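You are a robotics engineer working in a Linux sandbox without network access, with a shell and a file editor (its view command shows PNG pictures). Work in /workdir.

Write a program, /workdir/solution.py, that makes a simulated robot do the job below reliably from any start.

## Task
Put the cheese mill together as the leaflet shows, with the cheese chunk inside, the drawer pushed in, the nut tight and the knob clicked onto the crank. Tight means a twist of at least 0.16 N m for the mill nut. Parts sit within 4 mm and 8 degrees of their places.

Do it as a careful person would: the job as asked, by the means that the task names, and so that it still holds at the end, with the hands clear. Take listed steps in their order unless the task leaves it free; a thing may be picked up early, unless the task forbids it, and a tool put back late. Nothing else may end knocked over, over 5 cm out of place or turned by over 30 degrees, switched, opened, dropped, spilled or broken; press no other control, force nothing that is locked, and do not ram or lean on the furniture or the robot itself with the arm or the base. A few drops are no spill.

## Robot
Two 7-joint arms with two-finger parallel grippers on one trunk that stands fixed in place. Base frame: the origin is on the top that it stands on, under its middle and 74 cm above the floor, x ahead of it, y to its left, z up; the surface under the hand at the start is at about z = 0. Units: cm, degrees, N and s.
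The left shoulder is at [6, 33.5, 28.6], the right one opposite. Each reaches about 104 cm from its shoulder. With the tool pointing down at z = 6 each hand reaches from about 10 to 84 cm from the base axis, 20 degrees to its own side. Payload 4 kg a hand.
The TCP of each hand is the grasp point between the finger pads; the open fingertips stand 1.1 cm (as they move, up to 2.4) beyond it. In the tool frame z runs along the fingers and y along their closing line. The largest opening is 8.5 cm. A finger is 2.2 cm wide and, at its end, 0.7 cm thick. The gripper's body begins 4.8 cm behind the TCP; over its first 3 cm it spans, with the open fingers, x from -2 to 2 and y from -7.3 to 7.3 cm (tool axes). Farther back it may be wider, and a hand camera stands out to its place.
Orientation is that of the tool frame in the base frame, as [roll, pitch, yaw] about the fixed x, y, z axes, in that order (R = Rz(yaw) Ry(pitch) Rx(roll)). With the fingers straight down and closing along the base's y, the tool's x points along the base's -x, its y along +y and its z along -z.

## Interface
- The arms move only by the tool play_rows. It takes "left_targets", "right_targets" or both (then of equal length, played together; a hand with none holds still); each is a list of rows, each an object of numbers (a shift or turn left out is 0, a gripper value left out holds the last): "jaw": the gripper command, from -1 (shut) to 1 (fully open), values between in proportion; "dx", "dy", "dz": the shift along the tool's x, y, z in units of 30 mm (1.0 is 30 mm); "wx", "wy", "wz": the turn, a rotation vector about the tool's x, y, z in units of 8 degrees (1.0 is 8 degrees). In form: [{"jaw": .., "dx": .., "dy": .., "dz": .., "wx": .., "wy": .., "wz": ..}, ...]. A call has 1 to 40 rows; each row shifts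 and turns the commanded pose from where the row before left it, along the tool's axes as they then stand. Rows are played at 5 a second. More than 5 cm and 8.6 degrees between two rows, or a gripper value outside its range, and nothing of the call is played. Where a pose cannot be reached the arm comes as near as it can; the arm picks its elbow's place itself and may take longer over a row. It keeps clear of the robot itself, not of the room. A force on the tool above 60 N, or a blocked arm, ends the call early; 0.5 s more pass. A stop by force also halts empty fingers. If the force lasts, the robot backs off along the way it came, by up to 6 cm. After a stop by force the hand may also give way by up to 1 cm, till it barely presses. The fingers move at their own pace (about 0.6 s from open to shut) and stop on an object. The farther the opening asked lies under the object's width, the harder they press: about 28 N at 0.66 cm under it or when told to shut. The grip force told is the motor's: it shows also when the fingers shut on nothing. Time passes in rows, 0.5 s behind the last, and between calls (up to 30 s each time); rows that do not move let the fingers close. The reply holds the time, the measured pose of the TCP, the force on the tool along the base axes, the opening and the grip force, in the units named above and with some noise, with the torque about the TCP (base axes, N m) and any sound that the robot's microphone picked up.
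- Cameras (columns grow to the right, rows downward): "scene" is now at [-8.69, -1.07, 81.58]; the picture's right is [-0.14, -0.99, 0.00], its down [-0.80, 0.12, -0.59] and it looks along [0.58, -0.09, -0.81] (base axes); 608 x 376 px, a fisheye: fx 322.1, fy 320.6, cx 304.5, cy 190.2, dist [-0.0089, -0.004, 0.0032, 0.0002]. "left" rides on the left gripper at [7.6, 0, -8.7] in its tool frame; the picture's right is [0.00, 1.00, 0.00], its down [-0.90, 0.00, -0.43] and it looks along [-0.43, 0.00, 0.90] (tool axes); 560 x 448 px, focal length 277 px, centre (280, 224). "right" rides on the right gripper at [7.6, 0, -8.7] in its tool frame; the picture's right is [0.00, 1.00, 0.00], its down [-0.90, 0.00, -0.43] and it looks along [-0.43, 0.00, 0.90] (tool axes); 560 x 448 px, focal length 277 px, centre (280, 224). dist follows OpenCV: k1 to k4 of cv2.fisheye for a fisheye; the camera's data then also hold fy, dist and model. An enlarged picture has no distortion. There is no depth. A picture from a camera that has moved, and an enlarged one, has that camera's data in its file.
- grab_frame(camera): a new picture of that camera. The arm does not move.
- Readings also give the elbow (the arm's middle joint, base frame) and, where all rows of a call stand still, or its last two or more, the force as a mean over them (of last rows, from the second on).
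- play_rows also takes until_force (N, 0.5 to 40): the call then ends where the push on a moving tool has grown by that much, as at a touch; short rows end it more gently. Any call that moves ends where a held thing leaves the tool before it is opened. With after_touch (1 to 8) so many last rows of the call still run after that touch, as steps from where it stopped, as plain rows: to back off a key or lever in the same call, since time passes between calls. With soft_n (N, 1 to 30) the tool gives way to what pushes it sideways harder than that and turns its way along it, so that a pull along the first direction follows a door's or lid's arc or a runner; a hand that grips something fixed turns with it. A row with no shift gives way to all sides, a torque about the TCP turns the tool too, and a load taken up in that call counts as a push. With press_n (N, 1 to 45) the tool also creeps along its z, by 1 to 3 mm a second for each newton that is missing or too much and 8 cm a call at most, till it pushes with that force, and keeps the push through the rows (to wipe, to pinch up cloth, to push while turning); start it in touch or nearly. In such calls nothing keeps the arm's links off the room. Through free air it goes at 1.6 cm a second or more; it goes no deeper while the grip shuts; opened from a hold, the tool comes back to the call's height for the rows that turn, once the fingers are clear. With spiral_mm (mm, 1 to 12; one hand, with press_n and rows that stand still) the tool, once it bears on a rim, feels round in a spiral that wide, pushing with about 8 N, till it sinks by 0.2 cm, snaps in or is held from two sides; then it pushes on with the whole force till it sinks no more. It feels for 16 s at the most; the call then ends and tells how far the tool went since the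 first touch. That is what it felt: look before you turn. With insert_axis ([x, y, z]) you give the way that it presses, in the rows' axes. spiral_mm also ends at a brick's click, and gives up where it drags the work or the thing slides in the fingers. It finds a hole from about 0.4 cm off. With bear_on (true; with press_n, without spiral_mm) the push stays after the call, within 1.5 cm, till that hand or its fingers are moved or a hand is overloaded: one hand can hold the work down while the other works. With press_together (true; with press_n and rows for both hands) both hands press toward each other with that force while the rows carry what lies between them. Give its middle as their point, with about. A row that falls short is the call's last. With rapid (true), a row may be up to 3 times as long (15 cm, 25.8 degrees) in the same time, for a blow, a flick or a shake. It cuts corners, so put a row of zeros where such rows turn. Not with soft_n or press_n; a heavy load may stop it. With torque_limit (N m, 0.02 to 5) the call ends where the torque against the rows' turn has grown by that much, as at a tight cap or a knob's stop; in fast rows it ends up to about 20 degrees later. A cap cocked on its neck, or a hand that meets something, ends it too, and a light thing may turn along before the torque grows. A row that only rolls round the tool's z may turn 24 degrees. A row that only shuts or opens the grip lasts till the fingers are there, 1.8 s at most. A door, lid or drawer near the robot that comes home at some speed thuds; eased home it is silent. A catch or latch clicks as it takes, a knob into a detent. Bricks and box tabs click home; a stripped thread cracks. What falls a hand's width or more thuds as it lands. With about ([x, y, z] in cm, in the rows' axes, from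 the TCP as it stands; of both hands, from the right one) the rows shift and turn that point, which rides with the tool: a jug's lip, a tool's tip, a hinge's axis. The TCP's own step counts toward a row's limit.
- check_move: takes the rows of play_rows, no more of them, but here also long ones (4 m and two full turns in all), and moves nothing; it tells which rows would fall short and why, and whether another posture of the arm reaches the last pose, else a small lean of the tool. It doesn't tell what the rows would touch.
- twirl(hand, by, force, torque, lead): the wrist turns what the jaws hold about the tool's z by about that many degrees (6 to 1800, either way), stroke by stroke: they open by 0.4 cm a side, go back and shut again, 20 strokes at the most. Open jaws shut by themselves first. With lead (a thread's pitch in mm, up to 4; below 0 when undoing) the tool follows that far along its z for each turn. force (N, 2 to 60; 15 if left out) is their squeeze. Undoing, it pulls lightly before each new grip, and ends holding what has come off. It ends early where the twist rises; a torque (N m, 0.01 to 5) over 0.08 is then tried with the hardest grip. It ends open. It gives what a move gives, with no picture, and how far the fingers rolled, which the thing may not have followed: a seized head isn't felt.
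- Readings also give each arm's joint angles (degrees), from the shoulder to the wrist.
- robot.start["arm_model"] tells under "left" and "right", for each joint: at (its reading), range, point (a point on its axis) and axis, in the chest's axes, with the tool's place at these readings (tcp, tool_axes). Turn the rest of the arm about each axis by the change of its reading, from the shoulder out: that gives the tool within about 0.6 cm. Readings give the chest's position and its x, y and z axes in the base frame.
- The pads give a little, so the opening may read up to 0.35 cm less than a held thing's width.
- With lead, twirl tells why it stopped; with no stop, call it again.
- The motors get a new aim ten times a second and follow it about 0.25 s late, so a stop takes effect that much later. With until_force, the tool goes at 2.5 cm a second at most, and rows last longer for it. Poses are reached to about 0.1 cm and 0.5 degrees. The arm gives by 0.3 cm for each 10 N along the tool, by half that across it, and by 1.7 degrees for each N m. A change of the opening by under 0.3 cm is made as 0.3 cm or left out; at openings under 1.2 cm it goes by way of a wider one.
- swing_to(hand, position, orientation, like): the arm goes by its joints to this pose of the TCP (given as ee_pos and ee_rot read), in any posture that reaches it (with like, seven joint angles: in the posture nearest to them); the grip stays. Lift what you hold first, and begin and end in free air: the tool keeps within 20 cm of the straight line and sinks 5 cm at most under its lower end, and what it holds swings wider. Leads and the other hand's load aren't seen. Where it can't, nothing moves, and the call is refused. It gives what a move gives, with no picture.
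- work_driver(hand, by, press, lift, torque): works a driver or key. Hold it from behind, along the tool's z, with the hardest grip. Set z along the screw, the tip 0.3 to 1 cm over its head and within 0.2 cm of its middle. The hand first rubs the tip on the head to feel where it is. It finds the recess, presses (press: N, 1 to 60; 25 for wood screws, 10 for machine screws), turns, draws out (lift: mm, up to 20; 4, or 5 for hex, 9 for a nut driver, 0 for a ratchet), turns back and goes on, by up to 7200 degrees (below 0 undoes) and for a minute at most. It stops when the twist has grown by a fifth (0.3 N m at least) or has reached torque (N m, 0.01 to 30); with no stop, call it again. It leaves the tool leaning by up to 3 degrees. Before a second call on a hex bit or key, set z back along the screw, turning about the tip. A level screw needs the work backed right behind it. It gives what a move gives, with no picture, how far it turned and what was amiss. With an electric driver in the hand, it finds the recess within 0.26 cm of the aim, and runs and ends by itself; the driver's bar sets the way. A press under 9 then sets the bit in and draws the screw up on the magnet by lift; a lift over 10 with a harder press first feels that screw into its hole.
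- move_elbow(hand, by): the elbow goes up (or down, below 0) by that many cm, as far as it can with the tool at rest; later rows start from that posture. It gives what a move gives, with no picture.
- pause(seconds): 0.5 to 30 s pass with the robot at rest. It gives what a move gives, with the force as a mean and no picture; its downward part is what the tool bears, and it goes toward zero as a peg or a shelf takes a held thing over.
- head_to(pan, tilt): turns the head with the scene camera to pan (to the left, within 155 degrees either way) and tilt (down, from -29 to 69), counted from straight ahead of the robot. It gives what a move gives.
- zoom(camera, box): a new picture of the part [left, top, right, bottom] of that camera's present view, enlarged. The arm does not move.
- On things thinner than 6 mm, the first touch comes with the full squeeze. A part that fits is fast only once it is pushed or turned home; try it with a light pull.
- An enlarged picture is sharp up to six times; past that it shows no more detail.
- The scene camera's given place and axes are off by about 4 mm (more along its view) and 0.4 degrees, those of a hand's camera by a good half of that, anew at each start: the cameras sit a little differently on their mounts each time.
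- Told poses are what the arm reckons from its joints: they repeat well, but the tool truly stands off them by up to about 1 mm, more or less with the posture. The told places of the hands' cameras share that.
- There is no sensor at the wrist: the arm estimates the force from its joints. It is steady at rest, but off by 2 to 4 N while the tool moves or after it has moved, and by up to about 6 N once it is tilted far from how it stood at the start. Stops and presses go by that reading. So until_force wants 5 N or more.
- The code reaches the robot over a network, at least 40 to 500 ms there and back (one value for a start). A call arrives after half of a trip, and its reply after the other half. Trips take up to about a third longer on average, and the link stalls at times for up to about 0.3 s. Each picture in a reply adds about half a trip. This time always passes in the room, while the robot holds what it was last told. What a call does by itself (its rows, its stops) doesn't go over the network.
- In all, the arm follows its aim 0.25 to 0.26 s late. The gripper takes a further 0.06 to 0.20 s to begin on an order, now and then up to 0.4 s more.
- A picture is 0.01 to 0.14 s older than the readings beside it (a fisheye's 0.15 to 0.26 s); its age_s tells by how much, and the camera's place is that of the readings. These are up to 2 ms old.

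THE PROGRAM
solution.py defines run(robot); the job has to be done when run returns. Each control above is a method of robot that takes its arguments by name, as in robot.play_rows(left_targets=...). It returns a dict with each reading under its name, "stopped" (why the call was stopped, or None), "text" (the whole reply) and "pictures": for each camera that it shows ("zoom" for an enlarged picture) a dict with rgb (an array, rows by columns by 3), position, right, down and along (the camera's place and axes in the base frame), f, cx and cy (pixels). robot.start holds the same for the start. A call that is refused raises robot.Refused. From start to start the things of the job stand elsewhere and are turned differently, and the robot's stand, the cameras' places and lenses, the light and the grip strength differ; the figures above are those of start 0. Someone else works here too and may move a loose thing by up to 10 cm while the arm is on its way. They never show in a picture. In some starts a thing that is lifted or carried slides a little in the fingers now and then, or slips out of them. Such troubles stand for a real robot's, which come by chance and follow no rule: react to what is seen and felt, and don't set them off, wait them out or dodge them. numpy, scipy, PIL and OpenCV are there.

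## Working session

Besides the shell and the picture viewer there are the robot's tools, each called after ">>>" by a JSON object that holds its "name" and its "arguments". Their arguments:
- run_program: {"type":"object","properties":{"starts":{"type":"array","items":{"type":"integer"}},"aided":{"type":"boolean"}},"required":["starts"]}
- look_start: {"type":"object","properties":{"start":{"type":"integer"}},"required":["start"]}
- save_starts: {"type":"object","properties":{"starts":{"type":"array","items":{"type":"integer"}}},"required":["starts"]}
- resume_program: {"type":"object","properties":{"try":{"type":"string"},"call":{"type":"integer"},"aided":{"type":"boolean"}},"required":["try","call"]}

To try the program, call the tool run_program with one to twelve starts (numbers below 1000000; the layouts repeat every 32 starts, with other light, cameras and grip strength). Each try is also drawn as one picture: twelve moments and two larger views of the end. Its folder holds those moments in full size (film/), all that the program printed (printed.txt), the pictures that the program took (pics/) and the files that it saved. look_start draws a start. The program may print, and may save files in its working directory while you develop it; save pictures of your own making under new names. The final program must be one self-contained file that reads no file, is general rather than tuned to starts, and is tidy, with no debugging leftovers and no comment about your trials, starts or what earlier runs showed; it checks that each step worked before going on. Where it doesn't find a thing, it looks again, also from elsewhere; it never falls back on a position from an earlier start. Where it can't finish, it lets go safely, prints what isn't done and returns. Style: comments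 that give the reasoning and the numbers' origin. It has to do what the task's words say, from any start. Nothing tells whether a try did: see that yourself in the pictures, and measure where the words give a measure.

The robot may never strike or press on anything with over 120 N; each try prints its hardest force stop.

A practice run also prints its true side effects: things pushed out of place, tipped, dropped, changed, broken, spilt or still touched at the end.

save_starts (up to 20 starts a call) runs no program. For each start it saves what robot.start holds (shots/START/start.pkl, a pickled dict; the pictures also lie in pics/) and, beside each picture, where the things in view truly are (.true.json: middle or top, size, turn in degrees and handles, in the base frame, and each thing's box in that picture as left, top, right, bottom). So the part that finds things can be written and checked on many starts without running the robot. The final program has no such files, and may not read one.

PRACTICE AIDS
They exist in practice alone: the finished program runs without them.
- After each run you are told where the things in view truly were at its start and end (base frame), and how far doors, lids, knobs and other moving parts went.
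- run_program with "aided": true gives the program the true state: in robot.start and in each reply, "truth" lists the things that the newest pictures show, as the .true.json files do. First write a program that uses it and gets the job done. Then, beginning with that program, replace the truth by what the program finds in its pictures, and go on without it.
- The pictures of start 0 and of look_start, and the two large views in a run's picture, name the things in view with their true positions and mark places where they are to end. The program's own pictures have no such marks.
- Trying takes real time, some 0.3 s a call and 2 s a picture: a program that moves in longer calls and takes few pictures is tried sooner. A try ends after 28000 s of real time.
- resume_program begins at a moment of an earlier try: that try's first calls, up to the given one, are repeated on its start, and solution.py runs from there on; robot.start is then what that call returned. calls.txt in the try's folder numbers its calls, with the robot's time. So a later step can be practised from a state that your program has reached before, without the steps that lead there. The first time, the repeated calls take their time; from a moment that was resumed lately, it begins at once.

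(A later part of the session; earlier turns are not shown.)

View /tmp/m.png

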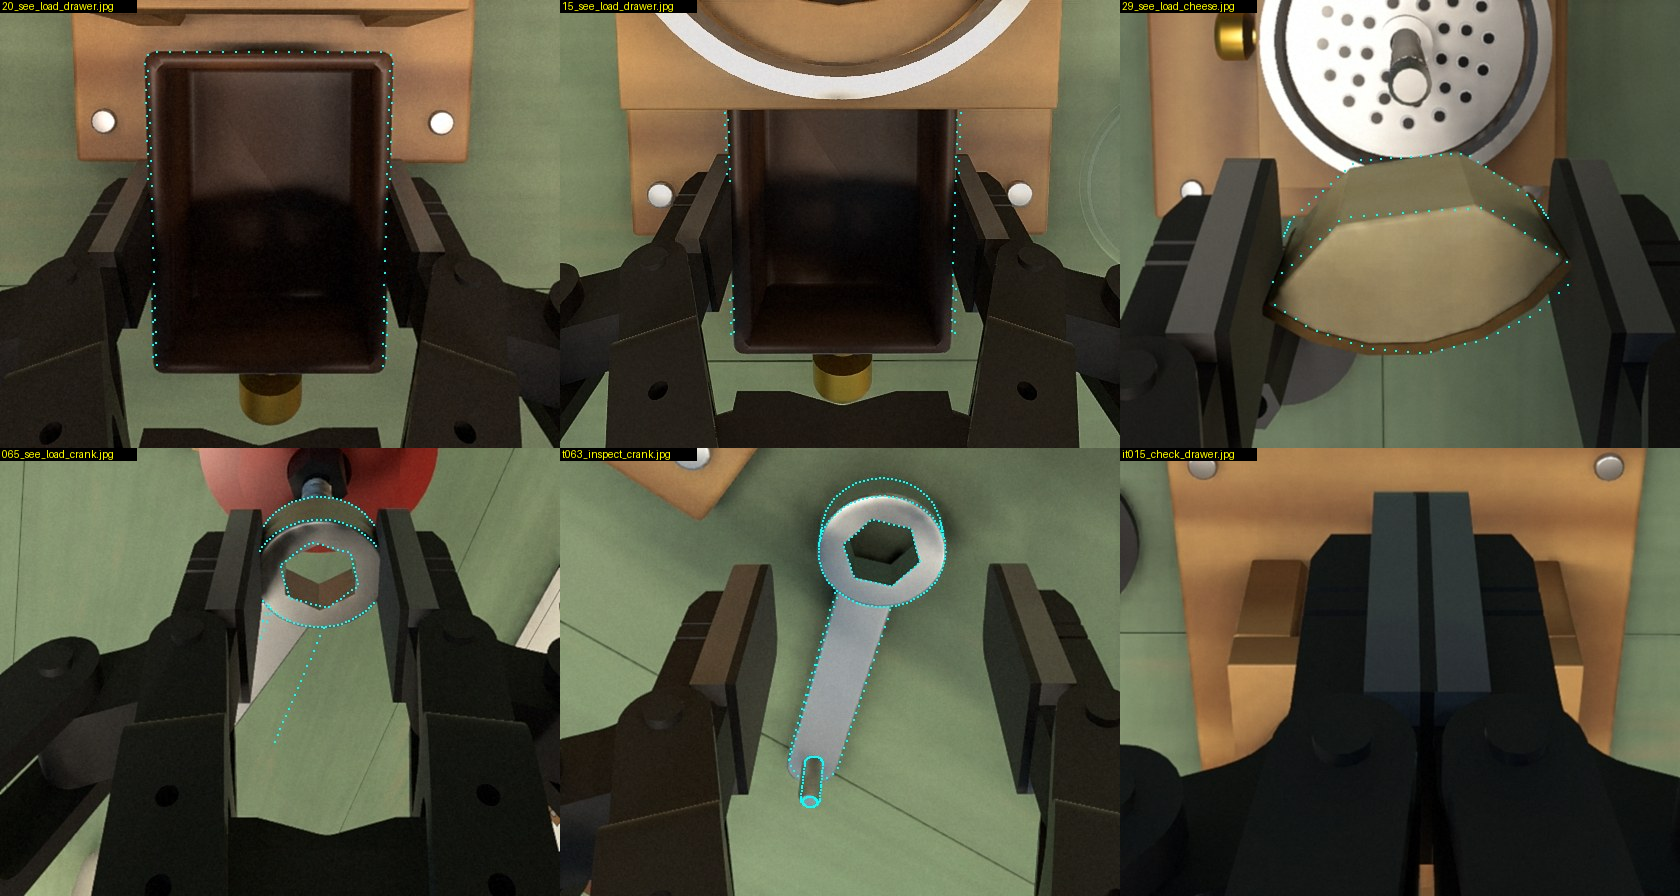

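```bash
cd /workdir; wc -l w/src/*.py
```

```text
  103 w/src/a_head.py
  174 w/src/b_shapes.py
  175 w/src/c_view.py
  152 w/src/d_find.py
  138 w/src/e_arm.py
  287 w/src/f_plan.py
  142 w/src/g_hand.py
  201 w/src/h_survey.py
  310 w/src/i_job.py
 1682 total
```

```bash
cd /workdir; cat w/src/a_head.py w/src/b_shapes.py
```

```text
"""Put the cheese mill together in the leaflet's order.

The head camera finds the parts, a planner chooses a hand and a grasp that keep the arm off
everything else, and the hand's camera measures the held part and its seat in the same view,
so that the camera's mounting error cancels. Every step is checked by touch and by sight.

Units: cm, degrees, N. A pose is a 4 x 4 matrix. Sizes were measured on enlarged pictures.
"""
import itertools
from dataclasses import dataclass

import cv2
import numpy as np
from scipy.optimize import least_squares
from scipy.spatial.transform import Rotation


class Trouble(Exception):
    """A step did not work; the text says what was seen or felt."""


class Slipped(Trouble):
    """The fingers shut on nothing where they had held a part."""


class Barred(Trouble):
    """The robot found a swing too close to itself; nothing moved."""


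# ------------------------------------------------------------------------------------ poses

def pose(at=(0, 0, 0), yaw=0.0, pitch=0.0, roll=0.0):
    T = np.eye(4)
    T[:3, :3] = Rotation.from_euler('xyz', [roll, pitch, yaw], degrees=True).as_matrix()
    T[:3, 3] = at
    return T


def tool(at, heading, tilt=0.0):
    """Hand pose with the camera's side toward `heading`. At tilt 0 the fingers point down;
    a tilt above 0 swings them toward the heading and brings the camera over them."""
    return pose(at, heading, -tilt, 180)


def inv(T):
    return np.linalg.inv(T)


def apply(T, points):
    return np.asarray(points, float) @ T[:3, :3].T + T[:3, 3]


def moved(T, shift):
    T = T.copy()
    T[:3, 3] += shift
    return T


def raised(T, dz):
    return moved(T, [0, 0, dz])


def twisted(T, twist):
    """T shifted and turned along its own axes (three shifts, then a rotation vector in rad)."""
    D = np.eye(4)
    D[:3, :3] = Rotation.from_rotvec(twist[3:]).as_matrix()
    D[:3, 3] = twist[:3]
    return T @ D


def twist_between(A, B):
    D = inv(A) @ B
    return np.r_[D[:3, 3], Rotation.from_matrix(D[:3, :3]).as_rotvec()]


def gap_between(A, B):
    """Distance and angle between two poses."""
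    twist = twist_between(A, B)
    return np.linalg.norm(twist[:3]), np.degrees(np.linalg.norm(twist[3:]))


def bearing(vector):
    return np.degrees(np.arctan2(vector[1], vector[0]))


def lean(T):
    """Angle between a pose's z and the vertical."""
    return np.degrees(np.arccos(np.clip(T[2, 2], -1, 1)))


def wrap(angle, period=360):
    return (angle + period / 2) % period - period / 2


def unit(v):
    return v / np.maximum(np.linalg.norm(v, axis=-1, keepdims=True), 1e-9)


def ring(radius, corners=48, start=0.0):
    a = np.radians(start + np.arange(corners) * 360 / corners)
    return radius * np.c_[np.cos(a), np.sin(a)]


# ----------------------------------------------------------------------------------- shapes

class Solid:
    """A convex piece: an outline (anticlockwise), scaled and stacked by (scale, z) pairs.

    It keeps its edges as sample points with the normals of the two faces that meet there.
    `holes` are outlines drawn on its end faces. A solid that is not `opaque` hides nothing."""

    def __init__(self, outline, stack, holes=(), at=np.eye(4), opaque=True, glass=False):
        outline = np.asarray(outline, float)
        rings = np.array([np.c_[outline * s, np.full(len(outline), z)] for s, z in stack])
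        self.at, self.opaque, self.round = at, opaque and not glass, len(outline) > 12
        self.low, self.high = rings.min((0, 1)), rings.max((0, 1))
        self.bore = np.abs(holes[0]).max() if holes else -np.inf
        after = np.roll(rings, -1, 1)
        sides = unit(np.cross(after[:-1] - rings[:-1], rings[1:] - rings[:-1]))
        top = np.tile([0, 0, 1.0], (1, len(outline), 1))
        faces = np.concatenate([-top, sides, top])
        edges = [(rings, after, faces[:-1], faces[1:]),
                 (rings[:-1], rings[1:], np.roll(sides, 1, 1), sides)]
        for hole, end in itertools.product(holes, (0, -1)):
            a = np.c_[hole, np.full(len(hole), stack[end][1])]
            edges.append((a, np.roll(a, -1, 0), np.tile(faces[end, 0], (len(a), 1)), np.zeros_like(a)))
        a, b, n1, n2 = (np.vstack([e[k].reshape(-1, 3) for e in edges]) for k in range(4))
        length = np.linalg.norm(b - a, axis=1)
        spacing = np.clip(np.max(self.high - self.low) / 25, 0.1, 0.8)
        count = np.ceil(length / spacing).astype(int)
        i = np.repeat(np.arange(len(a)), count)
        share = np.concatenate([(np.arange(n) + 0.5) / n for n in count])
        R = at[:3, :3]
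        self.points = apply(at, a[i] + share[:, None] * (b - a)[i])
        self.tangents, self.n1, self.n2 = unit(b - a)[i] @ R.T, n1[i] @ R.T, n2[i] @ R.T
        self.lengths = (length / count)[i]
        # Faces that meet at over 50 degrees show an edge; flatter ones only as an outline.
        self.sharp = (self.n1 * self.n2).sum(1) < np.cos(np.radians(50))
        self.always = self.sharp & glass
        self.corners = apply(at, rings.reshape(-1, 3))
        few = slice(None, None, 2 if self.round else 1)
        self.normals = np.vstack([sides[:, few].reshape(-1, 3), faces[[0, -1], 0]]) @ R.T
        on_face = np.vstack([rings[:-1, few].reshape(-1, 3), rings[[0, -1], 0]])
        self.offsets = (self.normals * apply(at, on_face)).sum(1)

    def hides(self, points, eye, skin):
        """Which sight lines from the eye to the points pass more than `skin` deep through it."""
        outside = points @ self.normals.T - self.offsets + skin
        rate = (eye - points) @ self.normals.T
        t = -outside / np.where(np.abs(rate) < 1e-9, 1e-9, rate)
        return np.where(rate < 0, t, 0).max(1).clip(0) < np.where(rate < 0, 1, t).min(1).clip(None, 1)

    def distance(self, points):
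        """Distance from its bounding tube or box, below 0 inside."""
        p = (points - self.at[:3, 3]) @ self.at[:3, :3]
        d = np.abs(p - (self.low + self.high) / 2) - (self.high - self.low) / 2
        if self.round:
            r = np.hypot(p[..., 0], p[..., 1])
            d = np.stack([np.maximum(r - self.high[0], self.bore - r), d[..., 2]], -1)
        return np.linalg.norm(d.clip(0), axis=-1) + d.max(-1).clip(None, 0)


def turned(*profile, **options):
    return Solid(ring(1), profile, **options)


def oblong(x0, x1, y0, y1):
    return np.array([[x0, y0], [x1, y0], [x1, y1], [x0, y1]])


def bevelled(x, y, bevel):
    quarter = np.array([[x, y - bevel], [x - bevel, y]])
    return np.vstack([quarter, quarter[::-1] * [-1, 1], -quarter, quarter[::-1] * [1, -1]])


def block(x0, x1, y0, y1, z0, z1, **options):
    return Solid(oblong(x0, x1, y0, y1), [(1, z0), (1, z1)], **options)


class Shape:
    """A rigid thing made of convex solids."""

    def __init__(self, *solids):
        self.solids = solids
        for name in ('points', 'tangents', 'n1', 'n2', 'lengths', 'sharp', 'always', 'corners'):
            setattr(self, name, np.concatenate([getattr(s, name) for s in solids]))
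        self.middle = (self.corners.min(0) + self.corners.max(0)) / 2
        self.radius = np.linalg.norm(self.corners - self.middle, axis=1).max()

    def hides(self, T, points, eye, skin=0.03):
        points, eye = apply(inv(T), points), apply(inv(T), eye)
        hidden = np.zeros(len(points), bool)
        for solid in self.solids:
            if solid.opaque:
                hidden |= solid.hides(points, eye, skin)
        return hidden

    def edges(self, T, eye, others=()):
        """Indices of the edge samples that can be seen from the eye, past the other things."""
        sight = unit(apply(inv(T), eye) - self.points)
        front1, front2 = (sight * self.n1).sum(1) > 0, (sight * self.n2).sum(1) > 0
        i = np.flatnonzero((front1 != front2) | (self.sharp & front1) | self.always)
        i = i[~self.hides(T, apply(T, self.points[i]), eye)]
        for shape, U in others:
            i = i[~shape.hides(U, apply(T, self.points[i]), eye, skin=0.0)]
        return i

    def distance(self, T, points):
        local = (points - T[:3, 3]) @ T[:3, :3]
        return np.min([s.distance(local) for s in self.solids], 0)


# The mill's frame: the origin on the table under the spindle, x out of the drawer's slot.
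APRON, DECK, SPINDLE_TOP = 1.0, 5.8, 17.35
MILL = Shape(
    block(-5.98, 9.38, -6.9, 6.9, 0, APRON),
    block(-4.68, 4.68, -4.68, 4.68, APRON, DECK),
    turned((4.39, DECK), (4.39, 6.8), holes=[ring(3.95)], opaque=False),
    turned((0.39, 5.5), (0.39, SPINDLE_TOP - 0.15), (0.3, SPINDLE_TOP)))

# The leaflet's frame: the origin under the middle of its lower edge, x the way it faces.
LEAFLET = Shape(block(-0.2, 0, -21, 21, 0, 30, at=pose(pitch=-28.5)), block(-19.3, 0, -21, 21, 0, 0.2))

# The head's post with its foot and bracket, and an arm's foot, in the base frame.
POST = Shape(turned((4.9, 0), (4.9, 8.5)), block(-7, 6.9, -2.7, 2.7, 8.5, 10.5),
             turned((1.8, 0), (1.8, 52), at=pose((-0.4, 0, 10), pitch=-14.3)))
ARM_FOOT = Shape(turned((5, 0), (5, 35)))
HEAD = Shape(turned((9, 60), (9, 92), at=pose((-11, 0, 0))))

CHEESE_OUTLINE = [(-0.92, -0.9), (0, -2.05), (0.5, -1.42), (0.8, -0.73), (0.92, 0),
                  (0.8, 0.73), (0.5, 1.42), (0, 2.05), (-0.92, 0.9)]

# Each part's frame: the origin in the middle of its underside as it sits in the mill, z up;
# x toward the drawer's knob, the cheese's rind, a flat of the hexagon, the crank's pin.
PIN_AT, PIN_TOP, CRANK_ARM_TOP = 7.15, 1.9, 0.6
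SHAPES = {
    'drawer': Shape(Solid(bevelled(3.93, 2.9, 0.14), [(0.96, 0), (1, 0.14), (1, 3.22), (0.96, 3.36)]),
                    turned((0.49, 3.9), (0.49, 4.7), at=pose((0, 0, 1.66), pitch=90)),
                    turned((0.49, 4.7), (0.87, 5), (0.87, 5.82), (0.72, 5.97), at=pose((0, 0, 1.66), pitch=90))),
    'disc': Shape(turned((3.7, 0), (3.7, 0.15)),
                  turned((0.8, 0.15), (0.8, 1.6), holes=[ring(0.45)])),
    'cheese': Shape(Solid(CHEESE_OUTLINE, [(1, 0), (1, 3.4)])),
    'barrel': Shape(turned((3.7, 0), (3.7, 7), holes=[ring(3.3)], glass=True)),
    'plate': Shape(turned((3.15, 0), (3.15, 0.4)),
                   Solid(ring(0.866, 6, 30), [(1, 0.4), (1, 6.6)], holes=[ring(0.45)])),
    'lid': Shape(turned((3.2, 0), (3.2, 0.6)), turned((3.76, 0.6), (3.76, 1.2)),
                 turned((2.39, 1.2), (2.39, 2.6), holes=[ring(0.95)])),
    'crank': Shape(turned((1.45, 0), (1.45, 1), holes=[ring(0.91, 6, 30)]),
                   Solid([(1.3, -0.68), (7.3, -0.68), (7.7, -0.42), (7.85, 0), (7.7, 0.42), (7.3, 0.68),
                          (1.3, 0.68)], [(1, 0), (1, CRANK_ARM_TOP)]),
                   turned((0.25, CRANK_ARM_TOP), (0.25, PIN_TOP - 0.08), (0.19, PIN_TOP),
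                          at=pose((PIN_AT, 0, 0)))),
    'nut': Shape(turned((1.33, 0), (1.33, 1.4), holes=[ring(0.43)])),
    'knob': Shape(turned((0.8, 0), (0.88, 0.1), (0.88, 1.42), holes=[ring(0.38)]),
                  turned((0.88, 1.42), (1.25, 1.8), (1.24, 2.6), (1.08, 2.9), (0.6, 3.1))),
}
ORDER = list(SHAPES)

# Where the parts sit in the mill's frame: each height is the sum of the parts under it. The
# leaflet draws the cheese and the crank to the right of the drawer.
SEATS = {
    'drawer': pose((0.55, 0, APRON)), 'disc': pose((0, 0, DECK)), 'cheese': pose((0, 2, 5.95), 90),
    'barrel': pose((0, 0, 5.95)), 'plate': pose((0, 0, 9.35), 90), 'lid': pose((0, 0, 12.35)),
    'crank': pose((0, 0, 14.95), 90), 'nut': pose((0, 0, 15.95)),
    'knob': pose((0, PIN_AT, 14.95 + CRANK_ARM_TOP)),
}
# The turn about its z after which a part looks the same; 0 for a round one.
PERIOD = {'drawer': 360, 'cheese': 360, 'crank': 360, 'plate': 60}


def resting(name, pitch=0.0, roll=0.0):
    """The part's pose when it lies on the table, so tipped, with its middle over the origin."""
    T, shape = pose(pitch=pitch, roll=roll), SHAPES[name]
    x, y, _ = apply(T, shape.middle)
    return moved(T, [-x, -y, -apply(T, shape.corners)[:, 2].min()])
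```

```bash
cd /workdir; cat w/src/c_view.py w/src/d_find.py
```

```text
# ------------------------------------------------------------------------ pictures and fits

class View:
    """A picture without distortion, with its camera's pose."""

    def __init__(self, picture, correction=np.eye(4), blockers=()):
        self.rgb = np.asarray(picture['rgb'])[..., :3]
        axes = np.array([picture[k] for k in ('right', 'down', 'along')], float)
        self.axes = axes @ correction[:3, :3].T
        self.eye = apply(correction, picture['position'])
        self.f, self.centre = picture['f'], np.array([picture['cx'], picture['cy']]) - 0.5
        self.size = np.array(self.rgb.shape[1::-1])
        self.blockers = list(blockers)
        self._slopes = {}

    def project(self, points):
        q = (np.asarray(points, float) - self.eye) @ self.axes.T
        return self.centre + self.f * q[..., :2] / np.maximum(q[..., 2:], 0.1)

    def rays(self, pixels):
        uv = (np.asarray(pixels, float) - self.centre) / self.f
        return np.concatenate([uv, np.ones_like(uv[..., :1])], -1) @ self.axes

    def on_level(self, pixels, z):
        d = self.rays(pixels)
        return self.eye + d * (z - self.eye[2]) / np.minimum(d[..., 2:], -1e-3)

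    def scale(self, point):
        """Pixels per cm at a point."""
        return self.f / max((point - self.eye) @ self.axes[2], 1.0)

    def inside(self, pixels, border=3):
        return ((pixels > border) & (pixels < self.size - 1 - border)).all(-1)

    def slopes(self, blur):
        """Gradient pictures along u and v, in grey levels of step height.

        The channels are brightness and two colour differences. The latter count double,
        because shadows and plank joints, which are not the parts' edges, lack them."""
        blur = 2 ** (round(2 * np.log2(max(blur, 1))) / 2)
        if blur not in self._slopes:
            mix = np.array([[0.33, 0.33, 0.33], [1, -1, 0], [0.4, 0.4, -0.8]], np.float32)
            smooth = cv2.GaussianBlur(self.rgb.astype(np.float32) @ mix.T, (0, 0), blur)
            self._slopes[blur] = [g * np.float32(2.5 * blur) for g in np.gradient(smooth, axis=(1, 0))]
        return self._slopes[blur]

    def edge_strength(self, pixels, normals, blur):
        """How much more the colour changes across than along the expected edges (rows x samples)."""
        u, v = (np.ascontiguousarray(pixels[..., k], np.float32) for k in (0, 1))
        gu, gv = (cv2.remap(g, u, v, cv2.INTER_CUBIC) for g in self.slopes(blur))
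        nu, nv = normals[..., :1], normals[..., 1:]
        return np.linalg.norm(gu * nu + gv * nv, axis=-1) - np.linalg.norm(gv * nu - gu * nv, axis=-1)

    def normals(self, points, tangents):
        t = self.project(points + 0.01 * tangents) - self.project(points)
        return unit(t)[..., ::-1] * [-1, 1], np.linalg.norm(t, axis=-1) * 100

    def silhouette(self, shape, T, corner=(0, 0), size=None):
        """Mask of the pixels that the shape covers, in a window of the picture."""
        mask = np.zeros(tuple(self.size[::-1] if size is None else size[::-1]), np.uint8)
        for solid in shape.solids:
            points = apply(T, solid.corners)
            points = points[(points - self.eye) @ self.axes[2] > 1]
            if len(points) > 2:
                uv = np.round(16 * (self.project(points) - corner)).astype(np.int32)
                cv2.fillConvexPoly(mask, cv2.convexHull(uv), 1, shift=4)
        return mask


@dataclass
class Fit:
    pose: np.ndarray
    support: float      # share of the outline that has a picture's edge on it
    seen: float         # share of the outline that nothing hides
    info: np.ndarray    # inverse covariance of the pose's twist, from the picture alone


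def seen_edges(view, shape, T, others):
    i = shape.edges(T, view.eye, view.blockers + list(others))
    return i[view.inside(view.project(apply(T, shape.points[i])))]


def search(view, shape, T, reach, turns=(0,), others=(), keep=3, frame=None):
    """The shifts (within `reach`) and turns of T that put most of its outline on edges. They lie
    in the x-y plane of `frame`, which is level through the shape's middle if left out."""
    middle = apply(T, shape.middle)
    frame = pose(middle) if frame is None else frame
    scale = view.scale(middle)
    step = max(reach / 8, 1.2 / scale)
    grid = np.arange(-np.ceil(reach / step), np.ceil(reach / step) + 1) * step
    shifts = np.array([(x, y, 0) for x in grid for y in grid]) @ frame[:3, :3].T
    found = []
    for turn in turns:
        U = frame @ pose(yaw=turn) @ inv(frame) @ T
        i = seen_edges(view, shape, U, others)
        if len(i) < 10:
            continue
        i = i[::1 + len(i) // 250]
        points = apply(U, shape.points[i])
        normals, stretch = view.normals(points, shape.tangents[i] @ U[:3, :3].T)
        strength = view.edge_strength(view.project(points + shifts[:, None]), normals, 0.6 * step * scale)
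        weight = stretch * shape.lengths[i]
        score = (strength / (np.abs(strength) + 8)) @ weight / weight.sum()
        table = score.reshape(len(grid), -1).astype(np.float32)
        peaks = np.flatnonzero(table >= cv2.dilate(table, np.ones((3, 3))))
        found += [(score[k], moved(U, shifts[k])) for k in peaks[np.argsort(-score[peaks])[:keep]]]
    return [U for _, U in sorted(found, key=lambda f: -f[0])[:keep]] or [T]


def looseness(T, level=1.0, height=0.05, tip=0.1, turn=10.0, axes=np.eye(3)):
    """Prior for a fit: how far (one sigma) T may shift and turn about the given axes."""
    R = np.kron(np.eye(2), axes.T @ T[:3, :3])
    sigma = np.r_[np.broadcast_to(level, 2), height, np.radians(np.r_[np.broadcast_to(tip, 2), turn])]
    return R.T @ np.diag(sigma ** -2.0) @ R


def refine(views, shape, T, prior, reach, others=(), anchor=None):
    """Slide the shape's edges onto the pictures' edges, looking `reach` cm to each side at first."""
    anchor = T if anchor is None else anchor
    info, support, seen = np.zeros((6, 6)), 0.0, 0.0
    for narrowing in (1, 0.6, 0.35, 0.2, 0.1):
        rows, matched, shown, whole = [], 0.0, 1e-9, 1e-9
        for view in views:
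            i = seen_edges(view, shape, T, others)
            if len(i) < 10:
                continue
            points = apply(T, shape.points[i])
            scale = view.scale(points.mean(0))
            span = max(reach * narrowing * scale, 2.5)
            uv = view.project(points)
            normals, stretch = view.normals(points, shape.tangents[i] @ T[:3, :3].T)
            steps = np.linspace(-span, span, 21)
            strength = view.edge_strength(uv[:, None] + steps[:, None] * normals[:, None],
                                          normals[:, None], span / 4)
            peak = (strength[:, 1:-1] >= strength[:, :-2]) & (strength[:, 1:-1] >= strength[:, 2:])
            merit = np.sqrt(strength[:, 1:-1].clip(0)) * peak * np.exp(-(steps[1:-1] / span) ** 2)
            k = merit.argmax(1) + 1
            a, b, c = (strength[np.arange(len(k)), k + d] for d in (-1, 0, 1))
            offset = steps[k] + (span / 20 * (a - c) / np.minimum(a - 2 * b + c, -1e-6)).clip(-1, 1)
            # Grain makes edges of about 3 grey levels; real ones count in full from about 10.
            trust = np.clip((b - 2) / 8, 0, 1) * (merit.max(1) > 0)
            pixels = stretch * shape.lengths[i]
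            rows.append((view, i, uv + offset[:, None] * normals, normals,
                         trust * np.minimum(pixels / 6, 1), max(span / 4, 0.7)))
            near = np.abs(offset) < max(1.2, 0.03 * scale)
            matched += pixels @ (near * np.clip((b - 2) / 3, 0, 1) * (merit.max(1) > 0))
            shown += pixels.sum()
            whole += pixels.sum() * len(shape.edges(T, view.eye)) / len(i)
        support, seen = matched / shown, shown / whole
        for _ in range(3):
            info, pull = np.zeros((6, 6)), np.zeros(6)
            for view, i, target, normals, weight, tolerance in rows:
                points = apply(T, shape.points[i])
                uv = view.project(points)
                miss = ((target - uv) * normals).sum(1)
                depth = (points - view.eye) @ view.axes[2]
                slope = (view.f * normals @ view.axes[:2]
                         - ((uv - view.centre) * normals).sum(1)[:, None] * view.axes[2]) / depth[:, None]
                slope = slope @ T[:3, :3]
                J = np.c_[slope, np.cross(shape.points[i], slope)]
                # The errors of neighbouring samples go together, so ten count as one.
                w = weight / (tolerance ** 2 + miss ** 2) / 10
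                info += J.T @ (J * w[:, None])
                pull += J.T @ (w * miss)
            T = twisted(T, np.linalg.solve(info + prior, pull + prior @ twist_between(T, anchor)))
    return Fit(T, support, seen, info)


def locate(views, shape, T, reach, turns=(0,), others=(), **loose):
    """The best fit of a shape that lies within `reach` of T."""
    starts = search(views[0], shape, T, reach, turns, others)
    fits = [refine(views, shape, U, looseness(U, **loose), min(reach / 2, 0.3), others) for U in starts]
    return max(fits, key=lambda f: f.support)


# ---------------------------------------------------------------------- finding the things

# Colours as ranges of log(red / green), log(blue / green) and log(green), each less the
# table's value in the same picture, which takes out the light and the camera's colour cast.
STEEL = ((0.08, 0.27), (0.07, 0.35), (-0.6, 2))
BLACK = ((0.05, 0.27), (0.06, 0.35), (-3, -0.45))
BROWN = ((0.22, 0.62), (-0.25, 0.2), (-3, -0.2))
BRASS = ((0.1, 0.55), (-1.5, -0.3), (-1.2, 2))
PALE = ((0.1, 0.45), (-0.5, 0.05), (-0.8, 2))
RED = ((0.6, 3), (-0.4, 0.5), (-3, 2))
PINK = ((0.35, 3), (0.05, 0.5), (-0.6, 2))
GLASS = ((-0.08, 0.09), (0.06, 0.2), (-1, 1))
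WOOD = ((0.2, 0.65), (-0.6, -0.05), (-1.2, 1))
PAPER = ((0.06, 0.27), (0.08, 0.27), (0.1, 2))
COLOURS = {'drawer': [BROWN, BRASS], 'disc': [STEEL], 'cheese': [PALE], 'barrel': [GLASS],
           'plate': [BLACK], 'lid': [RED, PINK], 'crank': [STEEL], 'nut': [BRASS, PALE],
           'knob': [BROWN], 'mill': [WOOD, STEEL], 'leaflet': [PAPER]}


def log_colours(rgb):
    L = np.log(cv2.GaussianBlur(rgb.astype(np.float32), (0, 0), 0.7) + 6)
    return np.stack([L[..., 0] - L[..., 1], L[..., 2] - L[..., 1], L[..., 1]], -1)


def table_mask(colours):
    """The table is the only large green surface; a colour cast trades red for blue, so the
    sum of the two ratios tells green under any light."""
    smooth = cv2.blur(colours, (5, 5))
    green = (smooth[..., 0] + smooth[..., 1] < -0.2) & (smooth[..., 0] < 0.0) & (smooth[..., 2] > 3.8)
    return cv2.morphologyEx(green.astype(np.uint8), cv2.MORPH_OPEN, np.ones((7, 7))) > 0


class Table:
    """The table's top as a rectangle."""

    def __init__(self, views):
        points = []
        for view in views:
            mask = table_mask(log_colours(view.rgb))
            _, labels, stats, _ = cv2.connectedComponentsWithStats(mask.astype(np.uint8))
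            large = np.flatnonzero(stats[1:, cv2.CC_STAT_AREA] > 0.01 * mask.size) + 1
            v, u = np.nonzero(np.isin(labels, large))
            points.append(view.on_level(np.c_[u, v][::7], 0)[:, :2])
        points = np.vstack(points).astype(np.float32)
        if len(points) < 500:
            raise Trouble('the table is not in view')
        (x, y), size, angle = cv2.minAreaRect(points)
        self.pose, self.half = pose((x, y, 0), angle), np.array(size) / 2

    def margin(self, point):
        """How far inside the edge a point lies."""
        return (self.half - np.abs(apply(inv(self.pose), point)[..., :2])).min(-1)

    def wall_behind(self, leaflet):
        """The wall runs along the table's edge at the leaflet's back."""
        sides = [self.pose @ pose(yaw=90 * k) @ pose((self.half[k % 2], 0, 0)) for k in range(4)]
        return Shape(block(0, 20, -150, 150, -5, 150)), min(sides, key=lambda T: T[:3, 0] @ leaflet[:3, 0])


class Finder:
    """Looks for things in a wide picture: by colour, then by outline, then by edges."""

    def __init__(self, view, table, known=()):
        self.view, self.table, self.known = view, table, list(known)
        self.colours = log_colours(view.rgb)
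        green = table_mask(self.colours)
        if green.mean() > 0.01:
            self.colours -= np.median(self.colours[green], 0)
        self.green = green.astype(np.float32)
        covered = np.zeros(green.shape, np.uint8)
        for shape, T in view.blockers + self.known:
            covered |= view.silhouette(shape, T)
        self.free = 1 - covered.astype(np.float32)

    def likeness(self, name, pixels):
        colours = self.colours
        if name == 'barrel':
            # The glass shifts the table's colour less than shade does: compare with what is near.
            near = cv2.GaussianBlur(colours * self.green[..., None], (0, 0), pixels)
            near /= cv2.GaussianBlur(self.green, (0, 0), pixels)[..., None] + 1e-3
            colours = cv2.blur(colours - near, (3, 3))
        ranges = np.array(COLOURS[name], np.float32)[:, None, None]
        outside = np.maximum(ranges[..., 0] - colours, colours - ranges[..., 1]) / [0.05, 0.05, 0.2]
        return (1 - outside.max(-1).clip(0, 1)).max(0).astype(np.float32) * self.free

    def seeds(self, like, pixels, count):
        """The places where the colour stands out most from its surroundings, at the thing's size."""
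        response = cv2.GaussianBlur(like, (0, 0), pixels / 2.5) - cv2.GaussianBlur(like, (0, 0), pixels)
        size = 2 * int(pixels / 2) + 3
        v, u = np.nonzero((response >= cv2.dilate(response, np.ones((size, size)))) & (response > 0.02))
        uv = np.c_[u, v][np.argsort(-response[v, u])]
        return uv[self.table.margin(self.view.on_level(uv, 0)) > -pixels / 6][:count]

    def match(self, like, shape, T):
        """Shift T to where the colour fills its silhouette and stops at its rim."""
        middle = apply(T, shape.middle)
        centre, reach = self.view.project(middle), shape.radius * self.view.scale(middle)
        corner = np.round(centre - 2 * reach - 6).astype(int)
        side, edge = int(4 * reach + 12), int(0.6 * reach)
        if side > 3 * self.view.size.max():
            return -1.0, T
        shrink = min(1.0, 100 / side)
        M = np.array([[shrink, 0, -corner[0] * shrink], [0, shrink, -corner[1] * shrink]])
        size = (int(side * shrink),) * 2
        colour, free = (cv2.warpAffine(a, M, size) for a in (like, self.free))
        inner = self.view.silhouette(shape, T, corner + edge, (side - 2 * edge,) * 2)
        inner = cv2.resize(inner, None, fx=shrink, fy=shrink, interpolation=cv2.INTER_NEAREST)
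        rim = cv2.dilate(inner, np.ones((9, 9))) - cv2.dilate(inner, np.ones((3, 3)))
        if not rim.any():
            return -1.0, T

        def mean(mask):
            total, shown = (cv2.matchTemplate(a, mask.astype(np.float32), cv2.TM_CCORR)
                            for a in (colour, free))
            return total / np.maximum(shown, 0.7 * mask.sum())

        _, score, _, at = cv2.minMaxLoc(mean(inner) - 0.7 * mean(rim))
        spot = self.view.on_level(centre + np.array(at) / shrink - edge, middle[2])
        return score, moved(T, spot - middle)

    def find(self, name, shape, rests, count=6):
        """Likely places of a thing as (score, pose), the best first. 1 is a perfect score."""
        view = self.view
        pixels = shape.radius * view.scale(view.on_level(view.size / 2, 0))
        like = self.likeness(name, pixels)
        found = []
        for seed, (rest, period) in itertools.product(self.seeds(like, pixels, count), rests):
            middle = apply(rest, shape.middle)
            at = view.on_level(seed, middle[2]) - [0, 0, middle[2]]
            tries = [self.match(like, shape, pose(at, yaw) @ moved(rest, -middle * [1, 1, 0]))
                     for yaw in np.arange(0, max(period, 1), 12)]
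            tries.sort(key=lambda t: -t[0])
            other_way = [t for t in tries if gap_between(t[1], tries[0][1])[1] > 120]
            for _, T in tries[:1] + other_way[:1]:
                score, T = self.match(like, shape, T)
                if score < (0.15 if name == 'barrel' else 0.3):
                    continue
                turns = (-6, 0, 6) if period else (0,)
                T = search(view, shape, T, max(0.15 * shape.radius, 0.4), turns, self.known, keep=1)[0]
                fit = refine([view], shape, T, looseness(T), max(0.3, shape.radius / 20), self.known)
                if fit.seen > 0.35 and self.table.margin(apply(fit.pose, shape.middle)) > 0:
                    weight = 0.15 if name == 'barrel' else 0.5
                    found.append((score ** weight * fit.support, fit.pose))
        return sorted(found, key=lambda f: -f[0])


def usual_rest(name):
    """How the parts are laid out: as they go into the mill, but for the knob, which lies on
    its head with its neck 5 degrees up."""
    return (resting(name, pitch=95), 360) if name == 'knob' else (resting(name), PERIOD.get(name, 0))
```

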